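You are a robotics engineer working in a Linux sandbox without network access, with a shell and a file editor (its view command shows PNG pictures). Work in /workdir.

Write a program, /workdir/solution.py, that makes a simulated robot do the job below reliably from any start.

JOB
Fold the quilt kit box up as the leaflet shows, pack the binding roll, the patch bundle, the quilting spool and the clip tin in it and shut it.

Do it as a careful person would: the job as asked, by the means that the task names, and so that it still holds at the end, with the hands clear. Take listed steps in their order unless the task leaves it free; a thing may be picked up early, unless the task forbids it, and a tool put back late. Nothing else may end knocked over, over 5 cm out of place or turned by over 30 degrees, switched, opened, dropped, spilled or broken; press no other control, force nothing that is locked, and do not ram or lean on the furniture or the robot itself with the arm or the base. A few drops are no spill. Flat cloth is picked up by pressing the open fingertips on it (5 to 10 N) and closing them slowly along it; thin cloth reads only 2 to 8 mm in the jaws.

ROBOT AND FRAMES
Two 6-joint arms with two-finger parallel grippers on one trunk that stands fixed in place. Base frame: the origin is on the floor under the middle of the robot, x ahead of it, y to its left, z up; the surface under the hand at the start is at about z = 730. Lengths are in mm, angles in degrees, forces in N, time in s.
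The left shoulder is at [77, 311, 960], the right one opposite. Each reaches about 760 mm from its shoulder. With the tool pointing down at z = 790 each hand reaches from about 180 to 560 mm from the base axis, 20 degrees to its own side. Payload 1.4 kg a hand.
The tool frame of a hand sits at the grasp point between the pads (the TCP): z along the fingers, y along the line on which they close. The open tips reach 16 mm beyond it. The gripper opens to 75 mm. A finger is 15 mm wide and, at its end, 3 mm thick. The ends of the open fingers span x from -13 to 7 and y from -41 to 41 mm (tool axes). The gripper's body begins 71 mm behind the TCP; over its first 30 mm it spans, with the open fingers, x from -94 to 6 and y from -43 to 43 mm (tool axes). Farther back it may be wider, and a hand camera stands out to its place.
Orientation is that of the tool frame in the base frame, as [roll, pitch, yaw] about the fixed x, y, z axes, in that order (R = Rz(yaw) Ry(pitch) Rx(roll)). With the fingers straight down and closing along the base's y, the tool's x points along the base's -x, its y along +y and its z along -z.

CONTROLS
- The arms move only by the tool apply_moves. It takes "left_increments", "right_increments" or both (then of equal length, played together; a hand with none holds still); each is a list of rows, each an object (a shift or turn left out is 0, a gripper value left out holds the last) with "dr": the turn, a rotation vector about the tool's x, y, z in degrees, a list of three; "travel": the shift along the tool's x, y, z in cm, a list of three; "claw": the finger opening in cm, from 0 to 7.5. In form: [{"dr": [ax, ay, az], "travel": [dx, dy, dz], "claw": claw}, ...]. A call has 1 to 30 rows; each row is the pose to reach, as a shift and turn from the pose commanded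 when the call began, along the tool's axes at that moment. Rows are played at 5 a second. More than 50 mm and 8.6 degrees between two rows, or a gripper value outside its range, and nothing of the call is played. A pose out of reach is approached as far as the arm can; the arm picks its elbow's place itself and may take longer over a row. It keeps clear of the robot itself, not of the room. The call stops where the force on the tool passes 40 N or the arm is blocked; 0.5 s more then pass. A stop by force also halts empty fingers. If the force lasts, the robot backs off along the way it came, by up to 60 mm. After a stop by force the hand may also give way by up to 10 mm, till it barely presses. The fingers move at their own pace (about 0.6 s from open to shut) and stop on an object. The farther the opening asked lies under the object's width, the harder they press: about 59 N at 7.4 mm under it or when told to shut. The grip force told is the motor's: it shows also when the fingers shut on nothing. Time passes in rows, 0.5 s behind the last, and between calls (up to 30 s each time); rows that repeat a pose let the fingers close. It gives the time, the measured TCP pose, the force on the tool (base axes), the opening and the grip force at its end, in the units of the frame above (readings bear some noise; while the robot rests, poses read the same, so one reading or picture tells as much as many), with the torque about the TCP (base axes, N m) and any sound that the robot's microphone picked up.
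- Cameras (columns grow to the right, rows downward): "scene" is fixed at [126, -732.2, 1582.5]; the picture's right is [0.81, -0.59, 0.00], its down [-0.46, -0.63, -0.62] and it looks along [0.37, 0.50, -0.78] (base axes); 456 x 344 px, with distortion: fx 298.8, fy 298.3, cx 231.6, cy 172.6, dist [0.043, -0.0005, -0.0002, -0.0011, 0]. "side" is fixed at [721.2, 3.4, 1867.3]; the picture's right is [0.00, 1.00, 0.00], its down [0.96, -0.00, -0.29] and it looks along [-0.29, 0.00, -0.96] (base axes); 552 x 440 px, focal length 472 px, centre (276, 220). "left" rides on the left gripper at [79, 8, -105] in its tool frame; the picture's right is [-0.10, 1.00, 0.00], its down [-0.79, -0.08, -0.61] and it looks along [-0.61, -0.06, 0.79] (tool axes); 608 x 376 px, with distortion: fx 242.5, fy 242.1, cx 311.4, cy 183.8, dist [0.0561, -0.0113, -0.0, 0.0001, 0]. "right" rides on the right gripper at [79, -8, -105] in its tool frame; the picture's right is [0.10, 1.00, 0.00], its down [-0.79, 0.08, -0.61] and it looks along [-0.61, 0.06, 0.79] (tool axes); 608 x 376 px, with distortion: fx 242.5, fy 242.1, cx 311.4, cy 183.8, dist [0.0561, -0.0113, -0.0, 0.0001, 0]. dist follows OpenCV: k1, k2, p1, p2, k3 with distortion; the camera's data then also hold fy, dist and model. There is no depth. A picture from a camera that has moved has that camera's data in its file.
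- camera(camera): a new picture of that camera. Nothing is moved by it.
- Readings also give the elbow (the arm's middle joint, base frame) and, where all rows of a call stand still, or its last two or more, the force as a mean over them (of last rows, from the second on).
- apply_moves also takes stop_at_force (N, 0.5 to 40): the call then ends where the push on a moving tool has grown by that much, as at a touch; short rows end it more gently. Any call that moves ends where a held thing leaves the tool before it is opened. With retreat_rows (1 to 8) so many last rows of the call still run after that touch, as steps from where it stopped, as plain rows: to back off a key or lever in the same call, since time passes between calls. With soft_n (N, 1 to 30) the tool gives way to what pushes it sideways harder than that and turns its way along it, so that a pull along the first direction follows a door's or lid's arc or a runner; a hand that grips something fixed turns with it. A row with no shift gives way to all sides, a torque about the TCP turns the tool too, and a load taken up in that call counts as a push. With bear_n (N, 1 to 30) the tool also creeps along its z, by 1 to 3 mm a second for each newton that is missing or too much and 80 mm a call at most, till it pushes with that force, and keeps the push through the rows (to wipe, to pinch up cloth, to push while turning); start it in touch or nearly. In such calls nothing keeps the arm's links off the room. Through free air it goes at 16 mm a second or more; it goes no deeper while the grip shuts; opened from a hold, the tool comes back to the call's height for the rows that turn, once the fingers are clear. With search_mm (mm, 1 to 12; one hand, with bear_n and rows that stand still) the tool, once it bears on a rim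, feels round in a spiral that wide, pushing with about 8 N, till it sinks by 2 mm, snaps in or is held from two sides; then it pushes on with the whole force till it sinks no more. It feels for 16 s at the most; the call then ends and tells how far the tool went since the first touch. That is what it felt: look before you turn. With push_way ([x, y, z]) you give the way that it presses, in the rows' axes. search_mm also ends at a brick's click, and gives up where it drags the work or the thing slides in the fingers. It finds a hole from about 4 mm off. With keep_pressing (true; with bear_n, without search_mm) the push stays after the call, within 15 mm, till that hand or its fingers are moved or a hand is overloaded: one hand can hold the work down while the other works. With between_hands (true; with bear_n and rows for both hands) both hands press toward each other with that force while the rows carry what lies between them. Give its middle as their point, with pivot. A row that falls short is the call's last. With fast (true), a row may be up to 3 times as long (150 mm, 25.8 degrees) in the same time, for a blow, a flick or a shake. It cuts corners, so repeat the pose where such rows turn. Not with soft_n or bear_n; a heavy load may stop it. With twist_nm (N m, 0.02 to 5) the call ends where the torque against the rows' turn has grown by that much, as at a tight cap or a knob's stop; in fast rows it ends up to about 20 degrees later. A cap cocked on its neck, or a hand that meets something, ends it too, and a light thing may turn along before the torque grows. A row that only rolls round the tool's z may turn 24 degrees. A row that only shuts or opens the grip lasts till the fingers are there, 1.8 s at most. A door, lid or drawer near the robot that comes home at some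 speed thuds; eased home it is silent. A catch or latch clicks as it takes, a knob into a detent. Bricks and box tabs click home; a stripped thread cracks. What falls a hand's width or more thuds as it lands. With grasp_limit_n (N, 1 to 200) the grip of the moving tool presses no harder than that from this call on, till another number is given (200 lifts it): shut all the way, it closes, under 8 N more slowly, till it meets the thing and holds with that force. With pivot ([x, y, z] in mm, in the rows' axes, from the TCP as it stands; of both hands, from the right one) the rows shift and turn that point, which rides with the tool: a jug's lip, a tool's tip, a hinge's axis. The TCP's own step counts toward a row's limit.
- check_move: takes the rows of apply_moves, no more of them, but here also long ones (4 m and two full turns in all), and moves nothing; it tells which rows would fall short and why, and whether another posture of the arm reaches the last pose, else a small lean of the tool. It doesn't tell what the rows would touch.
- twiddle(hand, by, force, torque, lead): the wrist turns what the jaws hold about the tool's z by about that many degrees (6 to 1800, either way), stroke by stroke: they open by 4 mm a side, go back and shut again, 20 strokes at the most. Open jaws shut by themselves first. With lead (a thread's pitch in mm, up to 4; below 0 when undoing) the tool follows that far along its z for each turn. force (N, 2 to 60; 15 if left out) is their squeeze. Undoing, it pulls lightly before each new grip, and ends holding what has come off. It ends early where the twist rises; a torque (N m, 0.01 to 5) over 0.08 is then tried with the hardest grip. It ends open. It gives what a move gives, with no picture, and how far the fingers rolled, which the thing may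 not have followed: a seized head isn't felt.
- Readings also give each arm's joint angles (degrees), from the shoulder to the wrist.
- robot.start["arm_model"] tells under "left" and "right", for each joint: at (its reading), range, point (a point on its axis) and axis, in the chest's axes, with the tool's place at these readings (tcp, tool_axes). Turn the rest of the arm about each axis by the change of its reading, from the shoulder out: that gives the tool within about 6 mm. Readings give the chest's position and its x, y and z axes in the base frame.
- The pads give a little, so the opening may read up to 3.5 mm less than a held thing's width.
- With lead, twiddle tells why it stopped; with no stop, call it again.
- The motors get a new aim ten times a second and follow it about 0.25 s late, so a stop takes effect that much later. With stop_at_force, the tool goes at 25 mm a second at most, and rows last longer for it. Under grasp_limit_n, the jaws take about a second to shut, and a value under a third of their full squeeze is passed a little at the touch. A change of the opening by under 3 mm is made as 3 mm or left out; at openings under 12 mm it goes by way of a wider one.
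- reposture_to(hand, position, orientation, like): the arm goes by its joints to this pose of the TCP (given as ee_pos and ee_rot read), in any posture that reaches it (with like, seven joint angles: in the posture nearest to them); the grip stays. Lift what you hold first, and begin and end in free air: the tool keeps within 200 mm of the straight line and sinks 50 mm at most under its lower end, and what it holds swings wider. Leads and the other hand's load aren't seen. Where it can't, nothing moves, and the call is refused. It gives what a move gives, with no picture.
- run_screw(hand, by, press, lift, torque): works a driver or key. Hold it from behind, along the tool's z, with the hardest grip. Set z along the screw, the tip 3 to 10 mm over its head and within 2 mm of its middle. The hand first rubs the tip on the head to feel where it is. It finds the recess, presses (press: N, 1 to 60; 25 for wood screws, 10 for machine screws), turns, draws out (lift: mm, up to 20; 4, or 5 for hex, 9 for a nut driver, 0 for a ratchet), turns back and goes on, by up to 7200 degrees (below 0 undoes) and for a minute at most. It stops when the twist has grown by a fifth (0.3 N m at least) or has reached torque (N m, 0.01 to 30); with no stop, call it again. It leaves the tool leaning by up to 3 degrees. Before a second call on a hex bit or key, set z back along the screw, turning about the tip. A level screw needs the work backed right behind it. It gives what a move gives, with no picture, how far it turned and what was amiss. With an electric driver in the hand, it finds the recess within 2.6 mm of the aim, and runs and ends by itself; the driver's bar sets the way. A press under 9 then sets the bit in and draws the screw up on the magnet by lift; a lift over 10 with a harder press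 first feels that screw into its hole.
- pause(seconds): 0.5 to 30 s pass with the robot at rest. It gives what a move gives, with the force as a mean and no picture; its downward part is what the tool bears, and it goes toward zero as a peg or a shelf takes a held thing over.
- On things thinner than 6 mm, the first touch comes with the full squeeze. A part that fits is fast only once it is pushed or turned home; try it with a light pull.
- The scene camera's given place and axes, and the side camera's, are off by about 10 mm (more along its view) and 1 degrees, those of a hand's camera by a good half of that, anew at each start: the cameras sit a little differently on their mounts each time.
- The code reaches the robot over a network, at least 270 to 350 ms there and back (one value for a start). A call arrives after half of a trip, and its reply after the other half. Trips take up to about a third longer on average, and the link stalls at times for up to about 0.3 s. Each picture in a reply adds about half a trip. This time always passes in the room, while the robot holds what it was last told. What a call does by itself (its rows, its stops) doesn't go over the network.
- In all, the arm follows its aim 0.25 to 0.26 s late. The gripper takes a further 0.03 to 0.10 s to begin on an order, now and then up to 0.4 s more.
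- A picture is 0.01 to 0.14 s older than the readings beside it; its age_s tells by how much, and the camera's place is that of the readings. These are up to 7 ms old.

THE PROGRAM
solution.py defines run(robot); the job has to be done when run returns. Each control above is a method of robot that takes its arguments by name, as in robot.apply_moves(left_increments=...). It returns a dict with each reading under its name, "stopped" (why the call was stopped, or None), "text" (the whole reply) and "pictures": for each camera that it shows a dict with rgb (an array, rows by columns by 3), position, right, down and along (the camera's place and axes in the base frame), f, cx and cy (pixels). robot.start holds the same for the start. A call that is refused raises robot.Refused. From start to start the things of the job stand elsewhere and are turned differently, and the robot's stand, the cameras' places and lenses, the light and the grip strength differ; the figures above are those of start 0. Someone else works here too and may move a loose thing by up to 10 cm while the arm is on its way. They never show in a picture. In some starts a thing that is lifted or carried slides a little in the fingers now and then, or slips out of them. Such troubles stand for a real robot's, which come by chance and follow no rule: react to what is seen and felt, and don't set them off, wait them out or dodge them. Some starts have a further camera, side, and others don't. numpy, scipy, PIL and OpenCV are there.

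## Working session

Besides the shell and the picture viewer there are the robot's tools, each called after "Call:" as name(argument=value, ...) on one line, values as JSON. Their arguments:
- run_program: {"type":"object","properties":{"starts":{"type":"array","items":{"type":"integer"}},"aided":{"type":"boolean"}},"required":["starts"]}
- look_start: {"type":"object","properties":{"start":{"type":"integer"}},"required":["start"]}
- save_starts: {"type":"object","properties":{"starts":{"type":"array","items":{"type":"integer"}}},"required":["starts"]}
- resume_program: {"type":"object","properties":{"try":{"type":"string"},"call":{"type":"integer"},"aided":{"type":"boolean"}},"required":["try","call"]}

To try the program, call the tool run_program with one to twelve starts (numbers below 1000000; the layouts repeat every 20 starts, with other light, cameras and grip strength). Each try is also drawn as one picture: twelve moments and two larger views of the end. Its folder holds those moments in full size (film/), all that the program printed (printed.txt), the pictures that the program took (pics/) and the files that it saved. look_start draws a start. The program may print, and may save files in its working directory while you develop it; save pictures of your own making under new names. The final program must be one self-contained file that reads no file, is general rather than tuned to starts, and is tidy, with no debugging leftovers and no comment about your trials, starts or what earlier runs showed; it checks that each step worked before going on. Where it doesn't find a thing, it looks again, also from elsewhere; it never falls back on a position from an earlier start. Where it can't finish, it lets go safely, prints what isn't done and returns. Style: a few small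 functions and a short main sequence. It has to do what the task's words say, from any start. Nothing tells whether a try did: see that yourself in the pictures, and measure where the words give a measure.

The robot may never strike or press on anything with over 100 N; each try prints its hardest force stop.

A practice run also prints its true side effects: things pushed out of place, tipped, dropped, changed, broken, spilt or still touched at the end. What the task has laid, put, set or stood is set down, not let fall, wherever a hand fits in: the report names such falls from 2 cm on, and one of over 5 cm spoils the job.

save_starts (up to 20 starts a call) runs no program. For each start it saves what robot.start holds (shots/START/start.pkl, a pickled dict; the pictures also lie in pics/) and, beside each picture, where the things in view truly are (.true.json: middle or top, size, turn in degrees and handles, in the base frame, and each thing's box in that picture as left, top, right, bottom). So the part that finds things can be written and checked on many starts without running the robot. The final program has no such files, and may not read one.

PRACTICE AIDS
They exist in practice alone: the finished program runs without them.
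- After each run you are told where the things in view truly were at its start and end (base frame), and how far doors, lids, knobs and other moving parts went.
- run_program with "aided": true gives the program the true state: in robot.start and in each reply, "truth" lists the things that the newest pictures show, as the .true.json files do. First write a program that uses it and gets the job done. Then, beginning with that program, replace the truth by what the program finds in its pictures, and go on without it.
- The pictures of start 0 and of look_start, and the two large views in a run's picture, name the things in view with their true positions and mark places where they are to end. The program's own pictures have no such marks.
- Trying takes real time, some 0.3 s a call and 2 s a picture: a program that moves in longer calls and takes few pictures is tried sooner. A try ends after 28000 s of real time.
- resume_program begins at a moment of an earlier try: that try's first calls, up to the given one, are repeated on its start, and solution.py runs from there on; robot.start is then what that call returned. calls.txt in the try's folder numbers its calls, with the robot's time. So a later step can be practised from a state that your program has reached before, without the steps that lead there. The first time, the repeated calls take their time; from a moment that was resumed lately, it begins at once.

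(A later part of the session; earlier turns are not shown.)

```bash
cd /workdir && cat src/e_walls.py; cat src/f_lid.py
```

```text
def slant(arm, points, toward, least, yaw=None, room=12):
    """Tool axes with the tip swung toward a heading, by as little as it takes to reach all the points."""
    yaw = toward - 90 * SIGN[arm.side] if yaw is None else yaw
    options = [tool(yaw, tilt, toward) for tilt in (*range(least, 50, 3), 50)]
    return max(options, key=lambda R: min(room, *(arm.solve(p, R)[1] for p in points)))


def hold(arm, p, R, push=-16 * Z, clear=7):
    """Press on the card with the shut fingers, lightly till it is known to bear them."""
    travel(arm, p, R, claw=0, grasp_limit_n=30)
    arm.move((p + clear * Z, R), step=25, free=True)
    arm.settle(1.5)
    for forces, give in (([0, -3 * Z, -7 * Z], 12), ([push], 17)):
        arm.move(*[(p, R, force) for force in forces], step=4)
        state(arm, f'hold {norm(arm.pose()[0] - p):.0f}')
        if norm(arm.pose()[0] - p) > give:
            raise Failed('the box gives way under the finger')


def fold_ear(world, arm, ear, most, toward, least, yaw=None):
    """Sweep an ear round with the shut fingers, rising so that it does not scrape on the floor of the box."""
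    box, (_, point, out) = world.box, CREASES[ear]
    end, hand, middle = out[1], np.sign(point[0]), 97
    start, near = box(hand * 148 + 6, end * 116, 30), box(hand * 133 + 3, end * 119, 24)
    stops = [(box(hand * 112, end * 126, 17), 0)]
    for a in range(0, most + 1, 15):
        r, z = 46 - min(a, 120) / 25, np.interp(a, [0, 60, 75, 120], [16, 25, 25, 15])
        stops.append((box(hand * (middle - r * sin(a)), end * (82 + r * cos(a)), z),
                      box.way([-hand * cos(a), -end * sin(a), 0]) * min(a / 60 + 0.3, 1.5)))
    R = slant(arm, [start - 14 * Z] + [p for p, _ in stops], toward, least, yaw)
    travel(arm, start, R, claw=0, grasp_limit_n=30)
    arm.move((start, R), (near, R), step=15, free=True)
    arm.settle(2)
    for i in range(0, len(stops), 2):
        arm.move(*[(p, R, push) for p, push in stops[i:i + 2]], hold=0)
        state(arm, f'{ear} {norm((arm.pose()[0] - arm.aim()[0])[:2]):.0f}')
        if norm((arm.pose()[0] - arm.aim()[0])[:2]) > 24:
            arm.move(arm.pose())
            break
    else:
        arm.move(*[(box(hand * x, end * y, 16), R) for x, y in ((56, 62), (52, 90), (52, 118))], hold=0)
    let_go(arm, 65)
    state(arm, 'up')


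def straddle(arm, box, hand):
    """Press one finger on the floor of the box, and hold a side upright with the other."""
    p, R = box(hand * 42, -45, CARD), rot(box.way(20 * X)) @ tool(box.yaw + 90)
    at = lambda opening: TIP + hand * opening / 2 * Y
    travel(arm, p, R, 80, at(75), claw=75, grasp_limit_n=200)
    arm.move((p + 7 * Z, R), at=at, step=25, free=True)
    arm.settle(2)
    arm.move((p, R), (p, R, -20 * Z), at=at, step=4)
    arm.move((p, R, -20 * Z, 54.5), at=at)
    state(arm, 'straddle', at(arm.opening))


def release(arm, hand):
    """Open the straddling fingers and lift them out of the box."""
    at = lambda opening: TIP + hand * opening / 2 * Y
    p, R = arm.aim(at(arm.opening))
    arm.move((p, R, arm.push, 72), (p, R, 0, 72), (p + 75 * Z, R, 0, 72), at=at, hold=0)


def squeeze(arm, hand, opening):
    """Move the outer one of the straddling fingers, while the inner one keeps pressing."""
    at = lambda opening: TIP + hand * opening / 2 * Y
    arm.move((*arm.aim(at(arm.opening)), arm.push, opening), at=at)


def lead(arm, box, x, R, path, at):
    """Push along a path across the front wall: rows of y, z, the change of the load, and the opening."""
    for y, z, more_y, more_z, opening in path:
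        arm.bear(box(x, y, z), R, opening, at=at, more=box.way([0, more_y, more_z]), most=16, hold=0, step=12)
        state(arm, f'want {y:.0f} {z} {arm.push}', at(arm.opening))


# ---- The front wall ----

# The upper fingertip's way over the front wall: y, z, the hand's tilt, its opening, and the load along y and z.
ROLL = [(179, 7, 38, 0, -0.5, 0), (173, 17, 43, 0, -1, 0.8), (165, 29, 48, 0, -1.6, 1.2),
        (156, 40, 50, 0, -2.4, 1.2), (145, 51, 50, 0, -3.2, 0.7), (132, 61, 50, 15, -3.3, 0),
        (117, 70, 50, 35, -3.3, -0.8), (100, 75, 50, 48, -3, -1.5), (83, 77, 52, 49, -2.8, -2),
        (69, 76, 52, 48, -2.8, -2.2), (60, 73, 52, 45, -3.6, -2.4), (55, 69, 47, 44, -3.5, -4),
        (52, 62, 41, 44, -2.5, -6), (52, 53, 37, 43, -2, -6.5), (53, 46, 35, 41, -2, -6.5),
        (53, 46, 35, 41, -2, -6.5)]


def roll_front(world):
    """Push the front wall up, and keep it so with one finger while the other folds the inner wall over it.

    False if that finger slips off or does not get down.
    """
    arm, box, at = world.left, world.box, lambda opening: TIP + (opening / 2 + 2) * Y
    start, R, load = box(-56, 196, 7), tool(-165, 38, -78), np.zeros(3)
    travel(arm, start, R, claw=0, grasp_limit_n=200)
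    for above in (15, 0):
        arm.move((start + above * Z, R), at=at, step=above + 7, free=True)
        arm.settle(1 + above / 10)
    state(arm, 'start', at(0))
    squeeze(world.right, 1, 74)
    deeper = np.interp(box.angle['front'] + box.angle['inner'], [31, 43], [1, 0.89])
    print('rests', box.angle['front'], box.angle['top'], box.angle['inner'])
    for y, z, tilt, opening, *force in ROLL:
        if y > 80:
            y, z = 84 + (y - 84) * deeper, z * deeper
        if y < 80 and world.right.opening > 65:
            squeeze(world.right, 1, 53)
        force = box.way([0, *force]) * (atan(z, y - 84) > box.angle['front'])
        short = arm.bear(box(-56, y, z), tool(-165, tilt, -78), opening, at=at, more=force - load, most=14,
                         hold=0, step=12)
        load = force
        state(arm, f'want {y:.0f} {z:.0f} {arm.push}', at(arm.opening))
        if norm(short) > 26 or y < 53 and (arm.push[2] > -2 or arm.squeeze > 30):
            return False
    arm.move((arm.pose(at(41))[0], arm.aim()[1], -3 * Z), at=at(41))
    state(arm, 'eased', at(41))
    return True


def back_off(arm):
    """Draw the fingers up off the rolled wall, opening them if it is caught between them."""
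    p, R = arm.pose()
    arm.move(*[(p + way, R) for way in A([(0, 3, 8), (0, 15, 35), (0, 60, 70), (40, 170, 110)])],
             claw=arm.opening + 12 * (arm.squeeze > 30))
    state(arm, 'left up')


def take_over(world):
    """Put the right hand's fingers astride the rolled wall, so that the left hand can leave it."""
    arm, before, x = world.right, world.left.pose()[0], 18
    release(arm, 1)
    world.left.wait(0.5)
    world.x[:2] += (world.left.pose()[0] - before)[:2]
    box = world.box
    R, at = rot(box.way(12 * Y)) @ tool(box.yaw, 16, box.yaw + 90), lambda opening: TIP + opening / 2 * Y
    travel(arm, box(x, 55, 90), R, at=at(44), claw=44, grasp_limit_n=200)
    arm.move((box(x, 93, 85), R), (box(x, 93, 70), R), at=at, free=True)
    arm.settle()
    state(arm, 'over', at(44))
    lead(arm, box, x, R, [(93, 54, 0, -2, 44), (92, 42, 0, -1, 42), (90, 37, 0, 0, 40)], at)
    return arm.pose(at(arm.opening))[0][2] < TABLE + 49


def seat_tabs(world, p, R):
    """Ease and shut the grip on the rolled wall, and draw it down ever harder, till its tabs click."""
    arm, clicks = world.right, world.clicks()
    for force in (8, 8, 14, 22, 26, 30, 30):
        arm.grip(13)
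        arm.grip(0, 20)
        if arm.opening < 6.5:
            break
        arm.move((p, R, -force * Z), hold=force // 3, claw=0, grasp_limit_n=23)
        state(arm, f'press {force}')
        arm.move((p, R, -Z))
        if world.clicks() > clicks:
            return True
    return False


def press_home(arm, p, R):
    """Bear on the top of the locked wall till its creases have set."""
    with suppress(Failed):
        hold(arm, p, R, -29 * Z)
        arm.wait(8)
    state(arm, 'ridge')
    let_go(arm, 30)


def lock_front(world):
    """Close the rolled wall in the right hand, and press it down with the left till its tabs are in their slots."""
    left, right, box = world.left, world.right, world.box
    R, Q = tool(box.yaw, -12), tool(-165, 46, -86)
    lead(right, box, 18, R, [(86, 24, 0, 0, 33), (86, 22, 0, 1, 27), (86, 22, 0, 1, 20), (86, 22, 0, 1, 13)],
         lambda opening: TIP + opening / 2 * Y)
    right.grip(0, 20)
    state(right, 'shut')
    p = right.pose()[0]
    right.move((p, R, -6 * Z))
    ridge = A([p[0], p[1], TABLE + 54])
    beside = ridge + box.way([max(-86, 318 - ridge[0]), -14, -2])
    with suppress(Failed):
        hold(left, beside, Q, -23 * Z, 20)
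    right.move((p, R, -Z))
    seated = seat_tabs(world, p, R)
    let_go(left, 20)
    left.move((beside + box.way([0, 104, 62]), Q))
    leave_wall(right)
    if seated:
        press_home(right, ridge - box.way([18, 1, 0]), tool(box.yaw + 75))
    return seated


# ---- The back wall and the lid ----

FORK = 35  # the opening with which one finger rests on the lid and the other on its tuck


def take_wall(arm, box, x, lean):
    """Grip the doubled front wall by its faces."""
    p, R = box(x, 81, 22), tool(box.yaw, lean)
    travel(arm, p, R, claw=40, grasp_limit_n=200)
    arm.move((p, R), free=True)
    arm.settle()
    arm.move((p, R, 0, 14), (p, R, 0, 0), hold=4, grasp_limit_n=22)
    arm.grip(0, 22)
    state(arm, 'wall')
    return 6.5 < arm.opening < 13


def leave_wall(arm):
    arm.move((*arm.pose(), 0, 44))
    let_go(arm, 70)


def shift_box(world, arm, goal, x=0, lean=0):
    """Draw the box to a place by its front wall, and keep hold of it."""
    for _ in range(3):
        if take_wall(arm, world.box, x, lean):
            arm.move((goal(x, 81, 22), tool(goal.yaw, lean)), step=12, turn=2)
            arm.settle(2)
            world.loosen(to=goal)
            state(arm, 'shifted')
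            return
        leave_wall(arm)
        find_again(world, arm)
    raise Failed('the box could not be taken by its front wall')


def flatten_ear(world, hand):
    """Squeeze a back ear against its side wall, so that it springs back no farther than the back wall's crease."""
    arm, box = world.right, world.box
    R, at = rot(box.way(20 * X)) @ tool(box.yaw + 90), lambda opening: TIP - hand * opening / 2 * Y

    def stops(*rows):
        return [(box(hand * x, y, z), R, 0, opening) for x, y, z, opening in rows]

    for behind, opening in ((-135, 52), (-165, 36), (-165, 30)):
        travel(arm, box(hand * 110, behind, 24), R, at=at(opening), claw=opening, grasp_limit_n=200)
        arm.move(*stops((110, behind, 24, opening)), at=at, free=True)
        arm.settle()
        for stop in stops((110, -90, 24, 55), (109, -68, 24, 50), (100, -58, 24, 32), (96, -54, 24, 18)):
            arm.move(stop, at=at, step=12)
        arm.move(stops((95, -54, 24, 0))[0][:2], at=at(9), claw=0, hold=6, grasp_limit_n=15)
        state(arm, 'ear', at(arm.opening))
        doubled = arm.opening > 1.5 * CARD
        arm.move(*stops((106, -62, 24, 48), (108, -100, 40, 48), (108, -110, 80, 48)), at=at, grasp_limit_n=200)
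        state(arm, 'ear', at(arm.opening))
        if doubled:
            return world.expect('back ear' + '-+'[hand > 0], 90, 3)
    raise Failed('a back ear stays in the way of the back wall')


def on_wing(box, angle, r=28):
    """Place and axes of a hand that grips the far wing, when the back wall and the lid are raised by an angle."""
    R, p = box.frames(back=angle, lid=0, **{'wing+': 91})['wing+']
    return p + R @ [88.9 + r, -225, 0], rot(box.way((20 - 0.5 * angle) * X)) @ tool(box.yaw + 90)


def raise_lid(world):
    """Swing the back wall and the lid upright by a wing, which turns between the pads."""
    arm, start, at = world.right, max(world.box.angle['back'], 0), TIP - 8 * Z
    travel(arm, *on_wing(world.box, start, 78), claw=46, grasp_limit_n=200)
    world.loosen(4)
    world.look(arm)
    box = world.box
    arm.move(on_wing(box, start, 65), on_wing(box, start), at=at, free=True)
    arm.settle()
    arm.move((*on_wing(box, start), 0, 24), at=at)
    arm.grip(0, 15)
    state(arm, 'wing', at)
    if 1 < arm.opening < 7:
        for angle in np.linspace(start + 8, 96, 9):
            arm.bear(*on_wing(box, angle), at=at, most=4, hold=0)
            state(arm, f'lid {angle}', at)
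        for angle in (75, 55, 40):
            arm.move(on_wing(box, angle), at=at, hold=0)
            state(arm, f'lid {angle}', at)
    arm.grip(70)
    arm.move(on_wing(box, 40, 90), at=at)
    state(arm, 'off')
    world.expect('lid', 0, 10)


def on_lid(box, angle):
    """Place and axes of a fingertip behind the lid when that has swung by an angle."""
    R, p = box.frames(back=min(angle, 89), lid=max(angle - 89, 0))['lid']
    lean = np.interp(angle, [30, 80, 115, 135], [8, 35, 35, 25])
    slope = max(angle, 110 - lean)
    edge = p + R @ [0, -293, -CARD / 2]
    return edge + box.way([0, 35 * cos(slope), -35 * sin(slope)]), tool(box.yaw, lean, box.yaw + 90)


def on_tuck(box, rise, bend):
    """A point on the tuck's outer face, by how the lid rises and how the tuck is bent."""
    r = np.interp(bend, [54, 102], [35, 31])
    y = -84.2 + 157.2 * cos(rise) + r * cos(bend - rise) + CARD / 2 * sin(bend - rise)
    return box(0, y, 51.6 + 157.2 * sin(rise) - r * sin(bend - rise) + CARD / 2 * cos(bend - rise))


def swing_lid(arm, box):
    """Push the lid over from behind till its wings are inside the walls."""
    start = min(box.angle['back'] + box.angle['lid'], 80)
    p, R = on_lid(box, start)
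    travel(arm, p - box.way(30 * Y), R, 210, claw=0, grasp_limit_n=30)
    arm.move((p - box.way(30 * Y), R), free=True)
    for angle in [*np.linspace(start, 125, 7), 134, 142, 150]:
        short = arm.bear(*on_lid(box, angle), most=6, hold=0)
        state(arm, f'shut {angle:.0f} {short} {arm.push}')
        if norm(short) > 18:
            raise Failed('the lid is stuck')


def back_up(arm, box):
    """Stand the open fingers on the table behind the box."""
    p, R = box(0, -95, 3), tool(box.yaw + 90, 30)
    arm.move((arm.pose()[0] + box.way([0, -25, 25]), arm.aim()[1]), (box(0, -135, 110), R), claw=70)
    arm.move((box(0, -125, 15), R), (p + 6 * Z, R), free=True)
    arm.settle(1.5)
    arm.move((p, R), (p, R, -14 * Z), step=4)
    state(arm, 'back')


def lead_tuck(arm, box, R):
    """Bend the tuck with one fingertip while the other keeps the lid down, and lower it behind the front wall.

    False if it does not bend or lands on the wall.
    """
    at = TIP + FORK / 2 * Y
    for rise, bend, more in ((27, 78, 2.5), (27, 93, 2), (26, 102, 0.5), (25, 102, 0), (21, 102, -0.5),
                             (17, 102, -0.5), (12, 100, 0)):
        short = arm.bear(on_tuck(box, rise, bend), R, at=at, more=box.way(-more * Y), step=8)
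        state(arm, f'tuck {rise} {bend} {short} {arm.push}', at)
        if bend > 80 and short @ box.way(-Y) > 4.5:
            return False
    return True


def press_lid(arm, box):
    """Swing the lower finger clear of the front wall, and press the lid flush with the other till its creases set."""
    at, R, force = lambda opening: TIP - opening / 2 * Y, tool(box.yaw, 25, box.yaw - 90), 2
    p = arm.pose(at(arm.opening))[0]
    arm.move((p, R, -force * Z, FORK), (p, R, -force * Z, 56), at=at, turn=4)
    state(arm, 'clear', at(56))
    for z in (70, 60, 54, 52, 52, 52):
        arm.move((A([*p[:2], TABLE + z]) + box.way(3 * Y), R, box.way([0, force / 3, -force])), at=at, step=8)
        state(arm, f'press {arm.push}', at(56))
        height = arm.pose(at(56))[0][2] - TABLE
        force = np.clip(force + (height - z) / 4, 0, 14)
        if height < 53.5:
            arm.wait(25)
            state(arm, 'down', at(56))
            return True
    return False


def rest_on_tuck(arm, box, R):
    """Lay the forked fingers over the edge between the lid and its tuck."""
    arm.move((on_tuck(box, 31, 54), R, 0, FORK), (on_tuck(box, 27, 63), R, -1.3 * Z, FORK),
             at=lambda opening: TIP + opening / 2 * Y, step=8)
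    state(arm, 'on tuck', TIP + FORK / 2 * Y)


def steady_box(world):
    """Find the box, and press on its front wall with the left hand, which leans clear of the lid. Gives its axes."""
    for _ in range(3):
        review(world, world.left, (-20, 130, 110), tool(world.box.yaw - 20, 40, world.box.yaw - 85))
        box = world.box
        R = tool(box.yaw, 48, box.yaw - 90)
        with suppress(Failed):
            hold(world.left, box(0, 77, 54), R, box.way([0, -3, -20]))
            return R
    raise Failed('the box could not be held by its front wall')


def push_shut(world):
    """Push the lid over, lead its tuck in behind the front wall and press it. True if it is felt to go down."""
    R = steady_box(world)
    left, right, box = world.left, world.right, world.box
    swing_lid(right, box)
    left.move(left.aim(), (box(0, 125, 85), R), hold=0)
    left.move((box(0, 120, 140), R), (on_tuck(box, 35, 54), R), at=TIP + FORK / 2 * Y, claw=FORK)
    rest_on_tuck(left, box, R)
    back_up(right, box)
    for shift in (0, 5, -4, -8, 9):
        aimed = Box(box(0, shift, 0), box.yaw)
        if shift:
            rest_on_tuck(left, aimed, R)
        down = lead_tuck(left, aimed, R) and press_lid(left, aimed)
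        if down:
            break
    let_go(left, 60)
    right.move(right.aim(), (box(0, -135, 30), right.aim()[1]), (box(0, -170, 150), right.aim()[1]))
    return down


def shut_lid(world):
    """Shut the box, and again unless a look from above shows its lid lying flush."""
    for _ in range(3):
        least = 174 if push_shut(world) else 178
        park(world.left)
        for crease, angle, doubt in (('back', 88, 3), ('lid', 91, 10), ('tuck', 87, 5)):
            world.expect(crease, angle, doubt)
        review(world, world.right, (0, -100, 250), tool(60),
               [{'lid': 78}, {'lid': 55, 'tuck': 50}, {'back': 55, 'lid': 45, 'tuck': 50}])
        if world.box.angle['back'] + world.box.angle['lid'] > least:
            return
    raise Failed('the lid is not shut flush')
```

Call:
run_program(starts=[4106,5006,5020,5043,5067,5089,5112,5133,5154,5175,5197,5218])

```text
start 4106: the program ran to its end; ended at 1561 s after 798 calls; force stops 0; side effects: none; picture: runs/136_start4106/film.png
truly, at the start (base frame, mm): quilt kit box middle [449.0, -127.0, 731.0], turned 148.0 degrees; binding roll middle [439.0, 269.0, 753.0], turned 160.0 degrees; quilt kit box inside top [448.0, -129.0, 733.0], turned 148.0 degrees; patch bundle middle [336.0, 175.0, 749.0], turned 164.0 degrees; quilting spool middle [362.0, 269.0, 755.0], turned 160.0 degrees; clip tin middle [409.0, 171.0, 747.0], turned 157.0 degrees; quilt kit box right side middle [348.0, -64.0, 731.0], turned to 0.0 degrees (shut 90.0, open 0.0); quilt kit box right back ear middle [291.0, -156.0, 731.0], turned to 0.0 degrees (shut 90.0, open 0.0); parts board middle [387.0, 222.0, 734.0], turned 160.0 degrees; quilt kit box right front ear middle [407.0, 29.0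, 731.0], turned to -0.0 degrees (shut 90.0, open 0.0); quilt kit box right lid wing middle [241.0, -252.0, 731.0], turned to 0.0 degrees (shut 90.0, open 0.0); quilt kit box back wall middle [390.0, -220.0, 731.0], turned to -0.0 degrees (shut 90.0, open 0.0); quilt kit box front wall middle [507.0, -35.0, 731.0], turned to -0.0 degrees (shut 90.0, open 0.0); quilt kit box wall top middle [522.0, -11.0, 731.0], turned to -0.0 degrees (shut 90.0, open 0.0); quilt kit box lid middle [335.0, -308.0, 731.0], turned to 0.0 degrees (shut 90.0, open 0.0); quilt kit box inner wall middle [537.0, 13.0, 731.0], turned to -0.0 degrees (shut 90.0, open 0.0)
truly, at the end (base frame, mm): quilt kit box middle [388.0, -113.0, 731.0], turned 179.0 degrees; binding roll middle [348.0, -154.0, 748.0], turned 126.0 degrees; quilt kit box inside top [388.0, -114.0, 733.0], turned 179.0 degrees; patch bundle middle [423.0, -88.0, 744.0], turned 179.0 degrees; quilting spool middle [411.0, -151.0, 750.0], turned 130.0 degrees; clip tin middle [352.0, -88.0, 742.0], turned -180.0 degrees; quilt kit box lid middle [388.0, -120.0, 780.0], turned to 93.3 degrees (shut 90.0, open 0.0); quilt kit box back wall middle [387.0, -198.0, 757.0], turned to 87.5 degrees (shut 90.0, open 0.0); quilt kit box right back ear middle [322.0, -193.0, 756.0], turned to 89.7 degrees (shut 90.0, open 0.0); quilt kit box left back ear middle [452.0, -194.0, 756.0], turned to 90.1 degrees (shut 90.0, open 0.0); quilt kit box right lid wing middle [299.0, -116.0, 761.0], turned to 89.9 degrees (shut 90.0, open 0.0); quilt kit box left lid wing middle [477.0, -118.0, 761.0], turned to 89.7 degrees (shut 90.0, open 0.0); quilt kit box right side middle [295.0, -112.0, 757.0], turned to 90.0 degrees (shut 90.0, open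 0.0); quilt kit box left side middle [481.0, -114.0, 757.0], turned to 90.9 degrees (shut 90.0, open 0.0); quilt kit box wall top middle [389.0, -32.0, 782.0], turned to 83.0 degrees (shut 90.0, open 0.0); quilt kit box lid flap middle [389.0, -40.0, 759.0], turned to 86.5 degrees (shut 90.0, open 0.0)
truly, parts that move: quilt kit box right side turns from 90 (shut) to 0 (open) degrees: 0 at the start, 0 to 149.4 on the way, 90 at the end; quilt kit box right back ear turns from 90 (shut) to 0 (open) degrees: 0 at the start, -33.8 to 170.3 on the way, 89.7 at the end; quilt kit box right front ear turns from 90 (shut) to 0 (open) degrees: -0 at the start, -33.3 to 167.5 on the way, 89.6 at the end; quilt kit box right lid wing turns from 90 (shut) to 0 (open) degrees: 0 at the start, 0 to 150.6 on the way, 89.9 at the end; quilt kit box back wall turns from 90 (shut) to 0 (open) degrees: -0 at the start, -0.3 to 90.5 on the way, 87.5 at the end; quilt kit box front wall turns from 90 (shut) to 0 (open) degrees: -0 at the start, -0.1 to 90.6 on the way, 89.5 at the end; quilt kit box wall top turns from 90 (shut) to 0 (open) degrees: -0 at the start, -0.3 to 89.6 on the way, 83 at the end; quilt kit box lid turns from 90 (shut) to 0 (open) degrees: 0 at the start, -0.7 to 93.3 on the way, 93.3 at the end
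The box is folded, packed and shut.

start 5006: the program ran to its end; ended at 1486 s after 773 calls; force stops 1, the hardest at 40 N; side effects: none; picture: runs/136_start5006/film.png
truly, at the start (base frame, mm): quilt kit box middle [449.0, -127.0, 731.0], turned 148.0 degrees; binding roll middle [439.0, 269.0, 753.0], turned 160.0 degrees; quilt kit box inside top [448.0, -129.0, 733.0], turned 148.0 degrees; patch bundle middle [336.0, 175.0, 749.0], turned 164.0 degrees; quilting spool middle [362.0, 269.0, 755.0], turned 160.0 degrees; clip tin middle [409.0, 171.0, 747.0], turned 157.0 degrees; parts board middle [387.0, 222.0, 734.0], turned 160.0 degrees; quilt kit box right side middle [348.0, -64.0, 731.0], turned to 0.0 degrees (shut 90.0, open 0.0); quilt kit box right back ear middle [291.0, -156.0, 731.0], turned to 0.0 degrees (shut 90.0, open 0.0); quilt kit box right front ear middle [407.0, 29.0, 731.0], turned to -0.0 degrees (shut 90.0, open 0.0); quilt kit box right lid wing middle [241.0, -252.0, 731.0], turned to 0.0 degrees (shut 90.0, open 0.0); quilt kit box back wall middle [390.0, -220.0, 731.0], turned to -0.0 degrees (shut 90.0, open 0.0); quilt kit box front wall middle [507.0, -35.0, 731.0], turned to -0.0 degrees (shut 90.0, open 0.0); quilt kit box lid middle [335.0, -308.0, 731.0], turned to 0.0 degrees (shut 90.0, open 0.0); quilt kit box wall top middle [522.0, -11.0, 731.0], turned to -0.0 degrees (shut 90.0, open 0.0); quilt kit box inner wall middle [537.0, 13.0, 731.0], turned to -0.0 degrees (shut 90.0, open 0.0)
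truly, at the end (base frame, mm): quilt kit box middle [388.0, -121.0, 731.0], turned 177.0 degrees; binding roll middle [348.0, -161.0, 748.0], turned 125.0 degrees; quilt kit box inside top [388.0, -123.0, 733.0], turned 177.0 degrees; patch bundle middle [418.0, -96.0, 744.0], turned 177.0 degrees; quilting spool middle [407.0, -162.0, 750.0], turned 133.0 degrees; clip tin middle [350.0, -95.0, 742.0], turned 177.0 degrees; quilt kit box lid middle [388.0, -128.0, 781.0], turned to 92.5 degrees (shut 90.0, open 0.0); quilt kit box back wall middle [384.0, -206.0, 757.0], turned to 87.5 degrees (shut 90.0, open 0.0); quilt kit box right back ear middle [319.0, -199.0, 757.0], turned to 89.8 degrees (shut 90.0, open 0.0); quilt kit box left back ear middle [450.0, -205.0, 757.0], turned to 89.8 degrees (shut 90.0, open 0.0); quilt kit box right lid wing middle [299.0, -121.0, 762.0], turned to 89.2 degrees (shut 90.0, open 0.0); quilt kit box left lid wing middle [477.0, -129.0, 762.0], turned to 89.5 degrees (shut 90.0, open 0.0); quilt kit box right side middle [295.0, -117.0, 757.0], turned to 89.8 degrees (shut 90.0, open 0.0); quilt kit box left side middle [482.0, -126.0, 757.0], turned to 89.6 degrees (shut 90.0, open 0.0); quilt kit box wall top middle [392.0, -40.0, 782.0], turned to 82.4 degrees (shut 90.0, open 0.0); quilt kit box lid flap middle [392.0, -48.0, 761.0], turned to 87.2 degrees (shut 90.0, open 0.0)
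truly, parts that move: quilt kit box right side turns from 90 (shut) to 0 (open) degrees: 0 at the start, 0 to 149.6 on the way, 89.8 at the end; quilt kit box right back ear turns from 90 (shut) to 0 (open) degrees: 0 at the start, -35.1 to 172 on the way, 89.8 at the end; quilt kit box right front ear turns from 90 (shut) to 0 (open) degrees: -0 at the start, -34.6 to 168.2 on the way, 89.6 at the end; quilt kit box right lid wing turns from 90 (shut) to 0 (open) degrees: 0 at the start, 0 to 149.5 on the way, 89.2 at the end; quilt kit box back wall turns from 90 (shut) to 0 (open) degrees: -0 at the start, -0.6 to 90.6 on the way, 87.5 at the end; quilt kit box front wall turns from 90 (shut) to 0 (open) degrees: -0 at the start, -0.1 to 90.6 on the way, 89.5 at the end; quilt kit box lid turns from 90 (shut) to 0 (open) degrees: 0 at the start, -1 to 92.5 on the way, 92.5 at the end; quilt kit box wall top turns from 90 (shut) to 0 (open) degrees: -0 at the start, -0.3 to 89.3 on the way, 82.4 at the end
The box is folded, packed and shut.

start 5020: the program ran to its end; ended at 1466 s after 774 calls; force stops 1, the hardest at 40 N; side effects: none; picture: runs/136_start5020/film.png
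truly, at the start (base frame, mm): quilt kit box middle [444.0, -227.0, 731.0], turned 164.0 degrees; binding roll middle [417.0, 138.0, 753.0], turned -14.0 degrees; quilt kit box inside top [444.0, -229.0, 733.0], turned 164.0 degrees; patch bundle middle [510.0, 242.0, 749.0], turned -10.0 degrees; quilting spool middle [493.0, 146.0, 755.0], turned -14.0 degrees; clip tin middle [436.0, 238.0, 747.0], turned -17.0 degrees; quilt kit box right front ear middle [361.0, -88.0, 731.0], turned to -0.0 degrees (shut 90.0, open 0.0); quilt kit box right side middle [330.0, -194.0, 731.0], turned to 0.0 degrees (shut 90.0, open 0.0); quilt kit box front wall middle [475.0, -122.0, 731.0], turned to -0.0 degrees (shut 90.0, open 0.0); quilt kit box wall top middle [483.0, -95.0, 731.0], turned to -0.0 degrees (shut 90.0, open 0.0); quilt kit box inner wall middle [491.0, -68.0, 731.0], turned to -0.0 degrees (shut 90.0, open 0.0); quilt kit box right back ear middle [300.0, -298.0, 731.0], turned to 0.0 degrees (shut 90.0, open 0.0); quilt kit box back wall middle [413.0, -332.0, 731.0], turned to -0.0 degrees (shut 90.0, open 0.0); quilt kit box left front ear middle [589.0, -155.0, 731.0], turned to -0.0 degrees (shut 90.0, open 0.0); quilt kit box left side middle [558.0, -261.0, 731.0], turned to 0.0 degrees (shut 90.0, open 0.0); quilt kit box right lid wing middle [279.0, -405.0, 731.0], turned to 0.0 degrees (shut 90.0, open 0.0)
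truly, at the end (base frame, mm): quilt kit box middle [358.0, -113.0, 731.0], turned 179.0 degrees; binding roll middle [319.0, -151.0, 748.0], turned -52.0 degrees; quilt kit box inside top [358.0, -114.0, 733.0], turned 179.0 degrees; patch bundle middle [402.0, -90.0, 744.0], turned -90.0 degrees; quilting spool middle [399.0, -154.0, 750.0], turned -50.0 degrees; clip tin middle [323.0, -93.0, 742.0], turned 179.0 degrees; quilt kit box lid middle [358.0, -119.0, 781.0], turned to 92.4 degrees (shut 90.0, open 0.0); quilt kit box back wall middle [357.0, -198.0, 757.0], turned to 88.2 degrees (shut 90.0, open 0.0); quilt kit box left back ear middle [423.0, -194.0, 757.0], turned to 90.8 degrees (shut 90.0, open 0.0); quilt kit box right back ear middle [291.0, -191.0, 757.0], turned to 94.6 degrees (shut 90.0, open 0.0); quilt kit box left lid wing middle [447.0, -117.0, 761.0], turned to 89.9 degrees (shut 90.0, open 0.0); quilt kit box right lid wing middle [269.0, -115.0, 761.0], turned to 89.6 degrees (shut 90.0, open 0.0); quilt kit box left side middle [451.0, -114.0, 757.0], turned to 89.3 degrees (shut 90.0, open 0.0); quilt kit box right side middle [264.0, -112.0, 757.0], turned to 89.4 degrees (shut 90.0, open 0.0); quilt kit box wall top middle [358.0, -32.0, 782.0], turned to 83.3 degrees (shut 90.0, open 0.0); quilt kit box lid flap middle [358.0, -40.0, 759.0], turned to 87.4 degrees (shut 90.0, open 0.0)
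truly, parts that move: quilt kit box right front ear turns from 90 (shut) to 0 (open) degrees: -0 at the start, -36.5 to 167.1 on the way, 89.6 at the end; quilt kit box right side turns from 90 (shut) to 0 (open) degrees: 0 at the start, 0 to 150.1 on the way, 89.4 at the end; quilt kit box front wall turns from 90 (shut) to 0 (open) degrees: -0 at the start, -0.1 to 90.6 on the way, 89.5 at the end; quilt kit box wall top turns from 90 (shut) to 0 (open) degrees: -0 at the start, -0.3 to 90.3 on the way, 83.3 at the end; quilt kit box inner wall turns from 90 (shut) to 0 (open) degrees: -0 at the start, -0 to 131.1 on the way, 95.8 at the end; quilt kit box right back ear turns from 90 (shut) to 0 (open) degrees: 0 at the start, -37 to 172 on the way, 94.6 at the end; quilt kit box back wall turns from 90 (shut) to 0 (open) degrees: -0 at the start, -0.3 to 90.6 on the way, 88.2 at the end; quilt kit box left front ear turns from 90 (shut) to 0 (open) degrees: -0 at the start, -39.9 to 172 on the way, 89.6 at the end
The box is folded, packed and shut.

start 5043: the program ran to its end; ended at 1432 s after 749 calls; force stops 0; side effects: none; picture: runs/136_start5043/film.png
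truly, at the start (base frame, mm): quilt kit box middle [393.0, -210.0, 731.0], turned 141.0 degrees; binding roll middle [478.0, 269.0, 753.0], turned -133.0 degrees; quilt kit box inside top [392.0, -211.0, 733.0], turned 141.0 degrees; patch bundle middle [526.0, 138.0, 749.0], turned -129.0 degrees; quilting spool middle [449.0, 198.0, 755.0], turned -133.0 degrees; clip tin middle [557.0, 204.0, 747.0], turned -136.0 degrees; quilt kit box right side middle [301.0, -135.0, 731.0], turned to 0.0 degrees (shut 90.0, open 0.0); quilt kit box right front ear middle [371.0, -50.0, 731.0], turned to -0.0 degrees (shut 90.0, open 0.0); quilt kit box front wall middle [462.0, -125.0, 731.0], turned to -0.0 degrees (shut 90.0, open 0.0); quilt kit box right back ear middle [232.0, -220.0, 731.0], turned to 0.0 degrees (shut 90.0, open 0.0); quilt kit box wall top middle [480.0, -103.0, 731.0], turned to -0.0 degrees (shut 90.0, open 0.0); quilt kit box inner wall middle [497.0, -82.0, 731.0], turned to -0.0 degrees (shut 90.0, open 0.0); quilt kit box back wall middle [324.0, -295.0, 731.0], turned to -0.0 degrees (shut 90.0, open 0.0); quilt kit box left side middle [485.0, -285.0, 731.0], turned to 0.0 degrees (shut 90.0, open 0.0); quilt kit box right lid wing middle [172.0, -310.0, 731.0], turned to 0.0 degrees (shut 90.0, open 0.0); quilt kit box left front ear middle [554.0, -200.0, 731.0], turned to -0.0 degrees (shut 90.0, open 0.0)
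truly, at the end (base frame, mm): quilt kit box middle [366.0, -112.0, 731.0], turned -180.0 degrees; binding roll middle [327.0, -146.0, 748.0], turned -167.0 degrees; quilt kit box inside top [366.0, -113.0, 733.0], turned -180.0 degrees; patch bundle middle [401.0, -85.0, 744.0], turned 91.0 degrees; quilting spool middle [406.0, -155.0, 750.0], turned -128.0 degrees; clip tin middle [327.0, -82.0, 742.0], turned -179.0 degrees; quilt kit box lid middle [366.0, -118.0, 782.0], turned to 92.0 degrees (shut 90.0, open 0.0); quilt kit box back wall middle [367.0, -197.0, 757.0], turned to 87.7 degrees (shut 90.0, open 0.0); quilt kit box left back ear middle [432.0, -191.0, 756.0], turned to 92.4 degrees (shut 90.0, open 0.0); quilt kit box right back ear middle [301.0, -192.0, 757.0], turned to 91.8 degrees (shut 90.0, open 0.0); quilt kit box left lid wing middle [455.0, -115.0, 762.0], turned to 89.9 degrees (shut 90.0, open 0.0); quilt kit box right lid wing middle [277.0, -116.0, 762.0], turned to 89.2 degrees (shut 90.0, open 0.0); quilt kit box left side middle [459.0, -111.0, 757.0], turned to 90.6 degrees (shut 90.0, open 0.0); quilt kit box right side middle [273.0, -112.0, 757.0], turned to 89.7 degrees (shut 90.0, open 0.0); quilt kit box wall top middle [366.0, -31.0, 782.0], turned to 85.7 degrees (shut 90.0, open 0.0); quilt kit box lid flap middle [366.0, -39.0, 761.0], turned to 87.6 degrees (shut 90.0, open 0.0)
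truly, parts that move: quilt kit box right side turns from 90 (shut) to 0 (open) degrees: 0 at the start, 0 to 149.8 on the way, 89.7 at the end; quilt kit box right front ear turns from 90 (shut) to 0 (open) degrees: -0 at the start, -35.1 to 169.6 on the way, 89.6 at the end; quilt kit box front wall turns from 90 (shut) to 0 (open) degrees: -0 at the start, -0.1 to 90.6 on the way, 89.4 at the end; quilt kit box right back ear turns from 90 (shut) to 0 (open) degrees: 0 at the start, -35.6 to 172 on the way, 91.8 at the end; quilt kit box wall top turns from 90 (shut) to 0 (open) degrees: -0 at the start, -0.2 to 89.9 on the way, 85.7 at the end; quilt kit box inner wall turns from 90 (shut) to 0 (open) degrees: -0 at the start, -0 to 127 on the way, 93.5 at the end; quilt kit box back wall turns from 90 (shut) to 0 (open) degrees: -0 at the start, -0.6 to 90.6 on the way, 87.7 at the end; quilt kit box left side turns from 90 (shut) to 0 (open) degrees: 0 at the start, 0 to 151.4 on the way, 90.6 at the end
The box is folded, packed and shut.

start 5067: the program ran to its end; ended at 1526 s after 763 calls; force stops 0; side effects: none; picture: runs/136_start5067/film.png
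truly, at the start (base frame, mm): quilt kit box middle [414.0, -75.0, 731.0], turned -169.0 degrees; binding roll middle [575.0, 288.0, 753.0], turned 117.0 degrees; quilt kit box inside top [414.0, -77.0, 733.0], turned -169.0 degrees; patch bundle middle [435.0, 288.0, 749.0], turned 121.0 degrees; quilting spool middle [518.0, 339.0, 755.0], turned 117.0 degrees; clip tin middle [487.0, 236.0, 747.0], turned 114.0 degrees; quilt kit box right front ear middle [276.0, 10.0, 731.0], turned to -0.0 degrees (shut 90.0, open 0.0); quilt kit box right side middle [298.0, -98.0, 731.0], turned to 0.0 degrees (shut 90.0, open 0.0); parts board middle [505.0, 288.0, 734.0], turned 117.0 degrees; quilt kit box front wall middle [393.0, 32.0, 731.0], turned to -0.0 degrees (shut 90.0, open 0.0); quilt kit box wall top middle [387.0, 60.0, 731.0], turned to -0.0 degrees (shut 90.0, open 0.0); quilt kit box right back ear middle [319.0, -205.0, 731.0], turned to 0.0 degrees (shut 90.0, open 0.0); quilt kit box inner wall middle [382.0, 87.0, 731.0], turned to -0.0 degrees (shut 90.0, open 0.0); quilt kit box back wall middle [435.0, -182.0, 731.0], turned to -0.0 degrees (shut 90.0, open 0.0); quilt kit box left front ear middle [509.0, 56.0, 731.0], turned to -0.0 degrees (shut 90.0, open 0.0); quilt kit box left side middle [530.0, -52.0, 731.0], turned to 0.0 degrees (shut 90.0, open 0.0)
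truly, at the end (base frame, mm): quilt kit box middle [364.0, -119.0, 731.0], turned 179.0 degrees; binding roll middle [325.0, -160.0, 748.0], turned 84.0 degrees; quilt kit box inside top [364.0, -121.0, 733.0], turned 179.0 degrees; patch bundle middle [401.0, -92.0, 744.0], turned 89.0 degrees; quilting spool middle [397.0, -156.0, 750.0], turned 85.0 degrees; clip tin middle [324.0, -93.0, 742.0], turned -1.0 degrees; quilt kit box lid middle [363.0, -127.0, 781.0], turned to 93.0 degrees (shut 90.0, open 0.0); quilt kit box back wall middle [362.0, -205.0, 757.0], turned to 87.5 degrees (shut 90.0, open 0.0); quilt kit box right back ear middle [296.0, -199.0, 756.0], turned to 89.5 degrees (shut 90.0, open 0.0); quilt kit box left back ear middle [427.0, -202.0, 757.0], turned to 89.5 degrees (shut 90.0, open 0.0); quilt kit box right lid wing middle [274.0, -121.0, 761.0], turned to 88.9 degrees (shut 90.0, open 0.0); quilt kit box left lid wing middle [453.0, -126.0, 761.0], turned to 89.4 degrees (shut 90.0, open 0.0); quilt kit box right side middle [270.0, -117.0, 757.0], turned to 90.1 degrees (shut 90.0, open 0.0); quilt kit box left side middle [457.0, -122.0, 757.0], turned to 89.4 degrees (shut 90.0, open 0.0); quilt kit box wall top middle [365.0, -38.0, 782.0], turned to 83.6 degrees (shut 90.0, open 0.0); quilt kit box lid flap middle [365.0, -47.0, 759.0], turned to 86.7 degrees (shut 90.0, open 0.0)
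truly, parts that move: quilt kit box right front ear turns from 90 (shut) to 0 (open) degrees: -0 at the start, -32 to 167.5 on the way, 89.6 at the end; quilt kit box right side turns from 90 (shut) to 0 (open) degrees: 0 at the start, 0 to 149.1 on the way, 90.1 at the end; quilt kit box front wall turns from 90 (shut) to 0 (open) degrees: -0 at the start, -0.1 to 90.7 on the way, 89.5 at the end; quilt kit box wall top turns from 90 (shut) to 0 (open) degrees: -0 at the start, -0.2 to 90 on the way, 83.6 at the end; quilt kit box right back ear turns from 90 (shut) to 0 (open) degrees: 0 at the start, -32.5 to 172 on the way, 89.5 at the end; quilt kit box inner wall turns from 90 (shut) to 0 (open) degrees: -0 at the start, -0 to 127.2 on the way, 95.6 at the end; quilt kit box back wall turns from 90 (shut) to 0 (open) degrees: -0 at the start, -0.2 to 90.5 on the way, 87.5 at the end; quilt kit box left front ear turns from 90 (shut) to 0 (open) degrees: -0 at the start, -41.8 to 171.1 on the way, 89.6 at the end
The box is folded, packed and shut.

start 5089: the program ran to its end; ended at 1464 s after 749 calls; force stops 0; side effects: none; picture: runs/136_start5089/film.png
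truly, at the start (base frame, mm): quilt kit box middle [476.0, -263.0, 731.0], turned -172.0 degrees; binding roll middle [383.0, 93.0, 753.0], turned -38.0 degrees; quilt kit box inside top [476.0, -265.0, 733.0], turned -172.0 degrees; patch bundle middle [510.0, 150.0, 749.0], turned -34.0 degrees; quilting spool middle [456.0, 69.0, 755.0], turned -38.0 degrees; clip tin middle [441.0, 177.0, 747.0], turned -41.0 degrees; quilt kit box right front ear middle [343.0, -171.0, 731.0], turned to -0.0 degrees (shut 90.0, open 0.0); quilt kit box wall top middle [456.0, -127.0, 731.0], turned to -0.0 degrees (shut 90.0, open 0.0); quilt kit box front wall middle [460.0, -155.0, 731.0], turned to -0.0 degrees (shut 90.0, open 0.0); quilt kit box inner wall middle [452.0, -99.0, 731.0], turned to -0.0 degrees (shut 90.0, open 0.0); quilt kit box right side middle [358.0, -280.0, 731.0], turned to 0.0 degrees (shut 90.0, open 0.0); quilt kit box left front ear middle [578.0, -137.0, 731.0], turned to -0.0 degrees (shut 90.0, open 0.0); quilt kit box right back ear middle [374.0, -387.0, 731.0], turned to 0.0 degrees (shut 90.0, open 0.0); quilt kit box left side middle [593.0, -246.0, 731.0], turned to 0.0 degrees (shut 90.0, open 0.0); quilt kit box back wall middle [491.0, -371.0, 731.0], turned to -0.0 degrees (shut 90.0, open 0.0); parts board middle [446.0, 122.0, 734.0], turned -38.0 degrees
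truly, at the end (base frame, mm): quilt kit box middle [370.0, -115.0, 731.0], turned 179.0 degrees; binding roll middle [330.0, -150.0, 748.0], turned -64.0 degrees; quilt kit box inside top [370.0, -117.0, 733.0], turned 179.0 degrees; patch bundle middle [410.0, -88.0, 744.0], turned -90.0 degrees; quilting spool middle [401.0, -149.0, 750.0], turned -76.0 degrees; clip tin middle [329.0, -93.0, 742.0], turned 179.0 degrees; quilt kit box lid middle [370.0, -122.0, 781.0], turned to 92.6 degrees (shut 90.0, open 0.0); quilt kit box back wall middle [369.0, -200.0, 757.0], turned to 87.8 degrees (shut 90.0, open 0.0); quilt kit box right back ear middle [303.0, -194.0, 757.0], turned to 91.7 degrees (shut 90.0, open 0.0); quilt kit box left back ear middle [434.0, -195.0, 757.0], turned to 91.7 degrees (shut 90.0, open 0.0); quilt kit box right lid wing middle [280.0, -118.0, 762.0], turned to 89.7 degrees (shut 90.0, open 0.0); quilt kit box left lid wing middle [459.0, -120.0, 762.0], turned to 89.4 degrees (shut 90.0, open 0.0); quilt kit box right side middle [276.0, -114.0, 757.0], turned to 89.3 degrees (shut 90.0, open 0.0); quilt kit box left side middle [463.0, -116.0, 757.0], turned to 89.4 degrees (shut 90.0, open 0.0); quilt kit box wall top middle [370.0, -34.0, 782.0], turned to 83.0 degrees (shut 90.0, open 0.0); quilt kit box lid flap middle [370.0, -42.0, 760.0], turned to 87.1 degrees (shut 90.0, open 0.0)
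truly, parts that move: quilt kit box right front ear turns from 90 (shut) to 0 (open) degrees: -0 at the start, -29.6 to 168.1 on the way, 89.6 at the end; quilt kit box wall top turns from 90 (shut) to 0 (open) degrees: -0 at the start, -0.2 to 89.7 on the way, 83 at the end; quilt kit box front wall turns from 90 (shut) to 0 (open) degrees: -0 at the start, -0.1 to 90.7 on the way, 89.5 at the end; quilt kit box inner wall turns from 90 (shut) to 0 (open) degrees: -0 at the start, -0 to 129.4 on the way, 96.1 at the end; quilt kit box right side turns from 90 (shut) to 0 (open) degrees: 0 at the start, 0 to 148.5 on the way, 89.3 at the end; quilt kit box left front ear turns from 90 (shut) to 0 (open) degrees: -0 at the start, -41.9 to 172 on the way, 89.6 at the end; quilt kit box right back ear turns from 90 (shut) to 0 (open) degrees: 0 at the start, -30.1 to 172 on the way, 91.7 at the end; quilt kit box left side turns from 90 (shut) to 0 (open) degrees: 0 at the start, 0 to 151.4 on the way, 89.4 at the end
The box is folded, packed and shut.

start 5112: the program ran to its end; ended at 1482 s after 758 calls; force stops 0; side effects: none; picture: runs/136_start5112/film.png
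truly, at the start (base frame, mm): quilt kit box middle [396.0, -286.0, 731.0], turned -174.0 degrees; binding roll middle [380.0, 186.0, 753.0], turned -142.0 degrees; quilt kit box inside top [397.0, -288.0, 733.0], turned -174.0 degrees; patch bundle middle [406.0, 49.0, 749.0], turned -138.0 degrees; quilting spool middle [340.0, 121.0, 755.0], turned -142.0 degrees; clip tin middle [447.0, 109.0, 747.0], turned -145.0 degrees; quilt kit box right front ear middle [267.0, -189.0, 731.0], turned to -0.0 degrees (shut 90.0, open 0.0); quilt kit box inner wall middle [379.0, -121.0, 731.0], turned to -0.0 degrees (shut 90.0, open 0.0); quilt kit box wall top middle [382.0, -149.0, 731.0], turned to -0.0 degrees (shut 90.0, open 0.0); quilt kit box front wall middle [385.0, -177.0, 731.0], turned to -0.0 degrees (shut 90.0, open 0.0); quilt kit box right side middle [278.0, -298.0, 731.0], turned to 0.0 degrees (shut 90.0, open 0.0); quilt kit box left front ear middle [503.0, -164.0, 731.0], turned to -0.0 degrees (shut 90.0, open 0.0); quilt kit box left side middle [514.0, -274.0, 731.0], turned to 0.0 degrees (shut 90.0, open 0.0); parts board middle [393.0, 118.0, 734.0], turned -142.0 degrees; quilt kit box right back ear middle [290.0, -406.0, 731.0], turned to 0.0 degrees (shut 90.0, open 0.0); quilt kit box back wall middle [408.0, -395.0, 731.0], turned to -0.0 degrees (shut 90.0, open 0.0)
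truly, at the end (base frame, mm): quilt kit box middle [363.0, -115.0, 731.0], turned 178.0 degrees; binding roll middle [321.0, -153.0, 748.0], turned -178.0 degrees; quilt kit box inside top [363.0, -117.0, 733.0], turned 178.0 degrees; patch bundle middle [403.0, -92.0, 744.0], turned 88.0 degrees; quilting spool middle [398.0, -154.0, 750.0], turned -173.0 degrees; clip tin middle [325.0, -87.0, 742.0], turned 178.0 degrees; quilt kit box lid middle [363.0, -122.0, 780.0], turned to 93.5 degrees (shut 90.0, open 0.0); quilt kit box back wall middle [360.0, -200.0, 757.0], turned to 87.6 degrees (shut 90.0, open 0.0); quilt kit box right back ear middle [294.0, -194.0, 757.0], turned to 90.0 degrees (shut 90.0, open 0.0); quilt kit box left back ear middle [426.0, -198.0, 757.0], turned to 90.0 degrees (shut 90.0, open 0.0); quilt kit box right lid wing middle [274.0, -116.0, 761.0], turned to 89.3 degrees (shut 90.0, open 0.0); quilt kit box left lid wing middle [452.0, -123.0, 761.0], turned to 89.9 degrees (shut 90.0, open 0.0); quilt kit box right side middle [269.0, -112.0, 757.0], turned to 89.5 degrees (shut 90.0, open 0.0); quilt kit box left side middle [457.0, -119.0, 757.0], turned to 89.4 degrees (shut 90.0, open 0.0); quilt kit box wall top middle [366.0, -34.0, 782.0], turned to 83.3 degrees (shut 90.0, open 0.0); quilt kit box lid flap middle [365.0, -43.0, 758.0], turned to 86.3 degrees (shut 90.0, open 0.0)
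truly, parts that move: quilt kit box right front ear turns from 90 (shut) to 0 (open) degrees: -0 at the start, -31 to 170.3 on the way, 89.6 at the end; quilt kit box inner wall turns from 90 (shut) to 0 (open) degrees: -0 at the start, -0 to 128.9 on the way, 95.9 at the end; quilt kit box wall top turns from 90 (shut) to 0 (open) degrees: -0 at the start, -0.4 to 89.6 on the way, 83.3 at the end; quilt kit box front wall turns from 90 (shut) to 0 (open) degrees: -0 at the start, -0.1 to 90.6 on the way, 89.5 at the end; quilt kit box right side turns from 90 (shut) to 0 (open) degrees: 0 at the start, 0 to 148.8 on the way, 89.5 at the end; quilt kit box left front ear turns from 90 (shut) to 0 (open) degrees: -0 at the start, -43.2 to 172 on the way, 89.6 at the end; quilt kit box left side turns from 90 (shut) to 0 (open) degrees: 0 at the start, 0 to 151.8 on the way, 89.4 at the end; quilt kit box right back ear turns from 90 (shut) to 0 (open) degrees: 0 at the start, -31.5 to 172 on the way, 90 at the end
The box is folded, packed and shut.

start 5133: the program ran to its end; ended at 1537 s after 771 calls; force stops 1, the hardest at 40 N; side effects: none; picture: runs/136_start5133/film.png
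truly, at the start (base frame, mm): quilt kit box middle [462.0, -176.0, 731.0], turned -170.0 degrees; binding roll middle [388.0, 179.0, 753.0], turned -98.0 degrees; quilt kit box inside top [462.0, -178.0, 733.0], turned -170.0 degrees; patch bundle middle [502.0, 98.0, 749.0], turned -94.0 degrees; quilting spool middle [405.0, 104.0, 755.0], turned -98.0 degrees; clip tin middle [490.0, 170.0, 747.0], turned -101.0 degrees; quilt kit box right side middle [345.0, -196.0, 731.0], turned to 0.0 degrees (shut 90.0, open 0.0); quilt kit box right front ear middle [326.0, -88.0, 731.0], turned to -0.0 degrees (shut 90.0, open 0.0); parts board middle [445.0, 138.0, 734.0], turned -98.0 degrees; quilt kit box front wall middle [443.0, -68.0, 731.0], turned to -0.0 degrees (shut 90.0, open 0.0); quilt kit box right back ear middle [363.0, -303.0, 731.0], turned to 0.0 degrees (shut 90.0, open 0.0); quilt kit box wall top middle [438.0, -40.0, 731.0], turned to -0.0 degrees (shut 90.0, open 0.0); quilt kit box inner wall middle [434.0, -13.0, 731.0], turned to -0.0 degrees (shut 90.0, open 0.0); quilt kit box back wall middle [480.0, -284.0, 731.0], turned to -0.0 degrees (shut 90.0, open 0.0); quilt kit box left side middle [579.0, -156.0, 731.0], turned to 0.0 degrees (shut 90.0, open 0.0); quilt kit box left front ear middle [560.0, -48.0, 731.0], turned to -0.0 degrees (shut 90.0, open 0.0)
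truly, at the end (base frame, mm): quilt kit box middle [375.0, -111.0, 731.0], turned 179.0 degrees; binding roll middle [334.0, -143.0, 748.0], turned -128.0 degrees; quilt kit box inside top [375.0, -113.0, 733.0], turned 179.0 degrees; patch bundle middle [414.0, -83.0, 744.0], turned -91.0 degrees; quilting spool middle [409.0, -142.0, 750.0], turned -136.0 degrees; clip tin middle [334.0, -86.0, 742.0], turned 179.0 degrees; quilt kit box lid middle [375.0, -118.0, 781.0], turned to 92.4 degrees (shut 90.0, open 0.0); quilt kit box back wall middle [373.0, -196.0, 757.0], turned to 88.1 degrees (shut 90.0, open 0.0); quilt kit box left back ear middle [439.0, -191.0, 757.0], turned to 93.8 degrees (shut 90.0, open 0.0); quilt kit box right back ear middle [307.0, -189.0, 757.0], turned to 94.5 degrees (shut 90.0, open 0.0); quilt kit box left lid wing middle [464.0, -117.0, 761.0], turned to 89.5 degrees (shut 90.0, open 0.0); quilt kit box right lid wing middle [286.0, -113.0, 761.0], turned to 89.7 degrees (shut 90.0, open 0.0); quilt kit box left side middle [468.0, -113.0, 757.0], turned to 89.7 degrees (shut 90.0, open 0.0); quilt kit box right side middle [281.0, -110.0, 757.0], turned to 89.3 degrees (shut 90.0, open 0.0); quilt kit box wall top middle [376.0, -30.0, 782.0], turned to 82.2 degrees (shut 90.0, open 0.0); quilt kit box lid flap middle [376.0, -38.0, 759.0], turned to 87.5 degrees (shut 90.0, open 0.0)
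truly, parts that move: quilt kit box right side turns from 90 (shut) to 0 (open) degrees: 0 at the start, 0 to 148.7 on the way, 89.3 at the end; quilt kit box right front ear turns from 90 (shut) to 0 (open) degrees: -0 at the start, -30.5 to 170.9 on the way, 89.6 at the end; quilt kit box front wall turns from 90 (shut) to 0 (open) degrees: -0 at the start, -0.1 to 90.6 on the way, 89.5 at the end; quilt kit box right back ear turns from 90 (shut) to 0 (open) degrees: 0 at the start, -31 to 172 on the way, 94.5 at the end; quilt kit box wall top turns from 90 (shut) to 0 (open) degrees: -0 at the start, -0.3 to 89.4 on the way, 82.2 at the end; quilt kit box inner wall turns from 90 (shut) to 0 (open) degrees: -0 at the start, -0 to 127.9 on the way, 96.9 at the end; quilt kit box back wall turns from 90 (shut) to 0 (open) degrees: -0 at the start, -0.2 to 90.6 on the way, 88.1 at the end; quilt kit box left side turns from 90 (shut) to 0 (open) degrees: 0 at the start, 0 to 151.2 on the way, 89.7 at the end
The box is folded, packed and shut.

start 5154: the program ran to its end; ended at 1494 s after 761 calls; force stops 0; side effects: none; picture: runs/136_start5154/film.png
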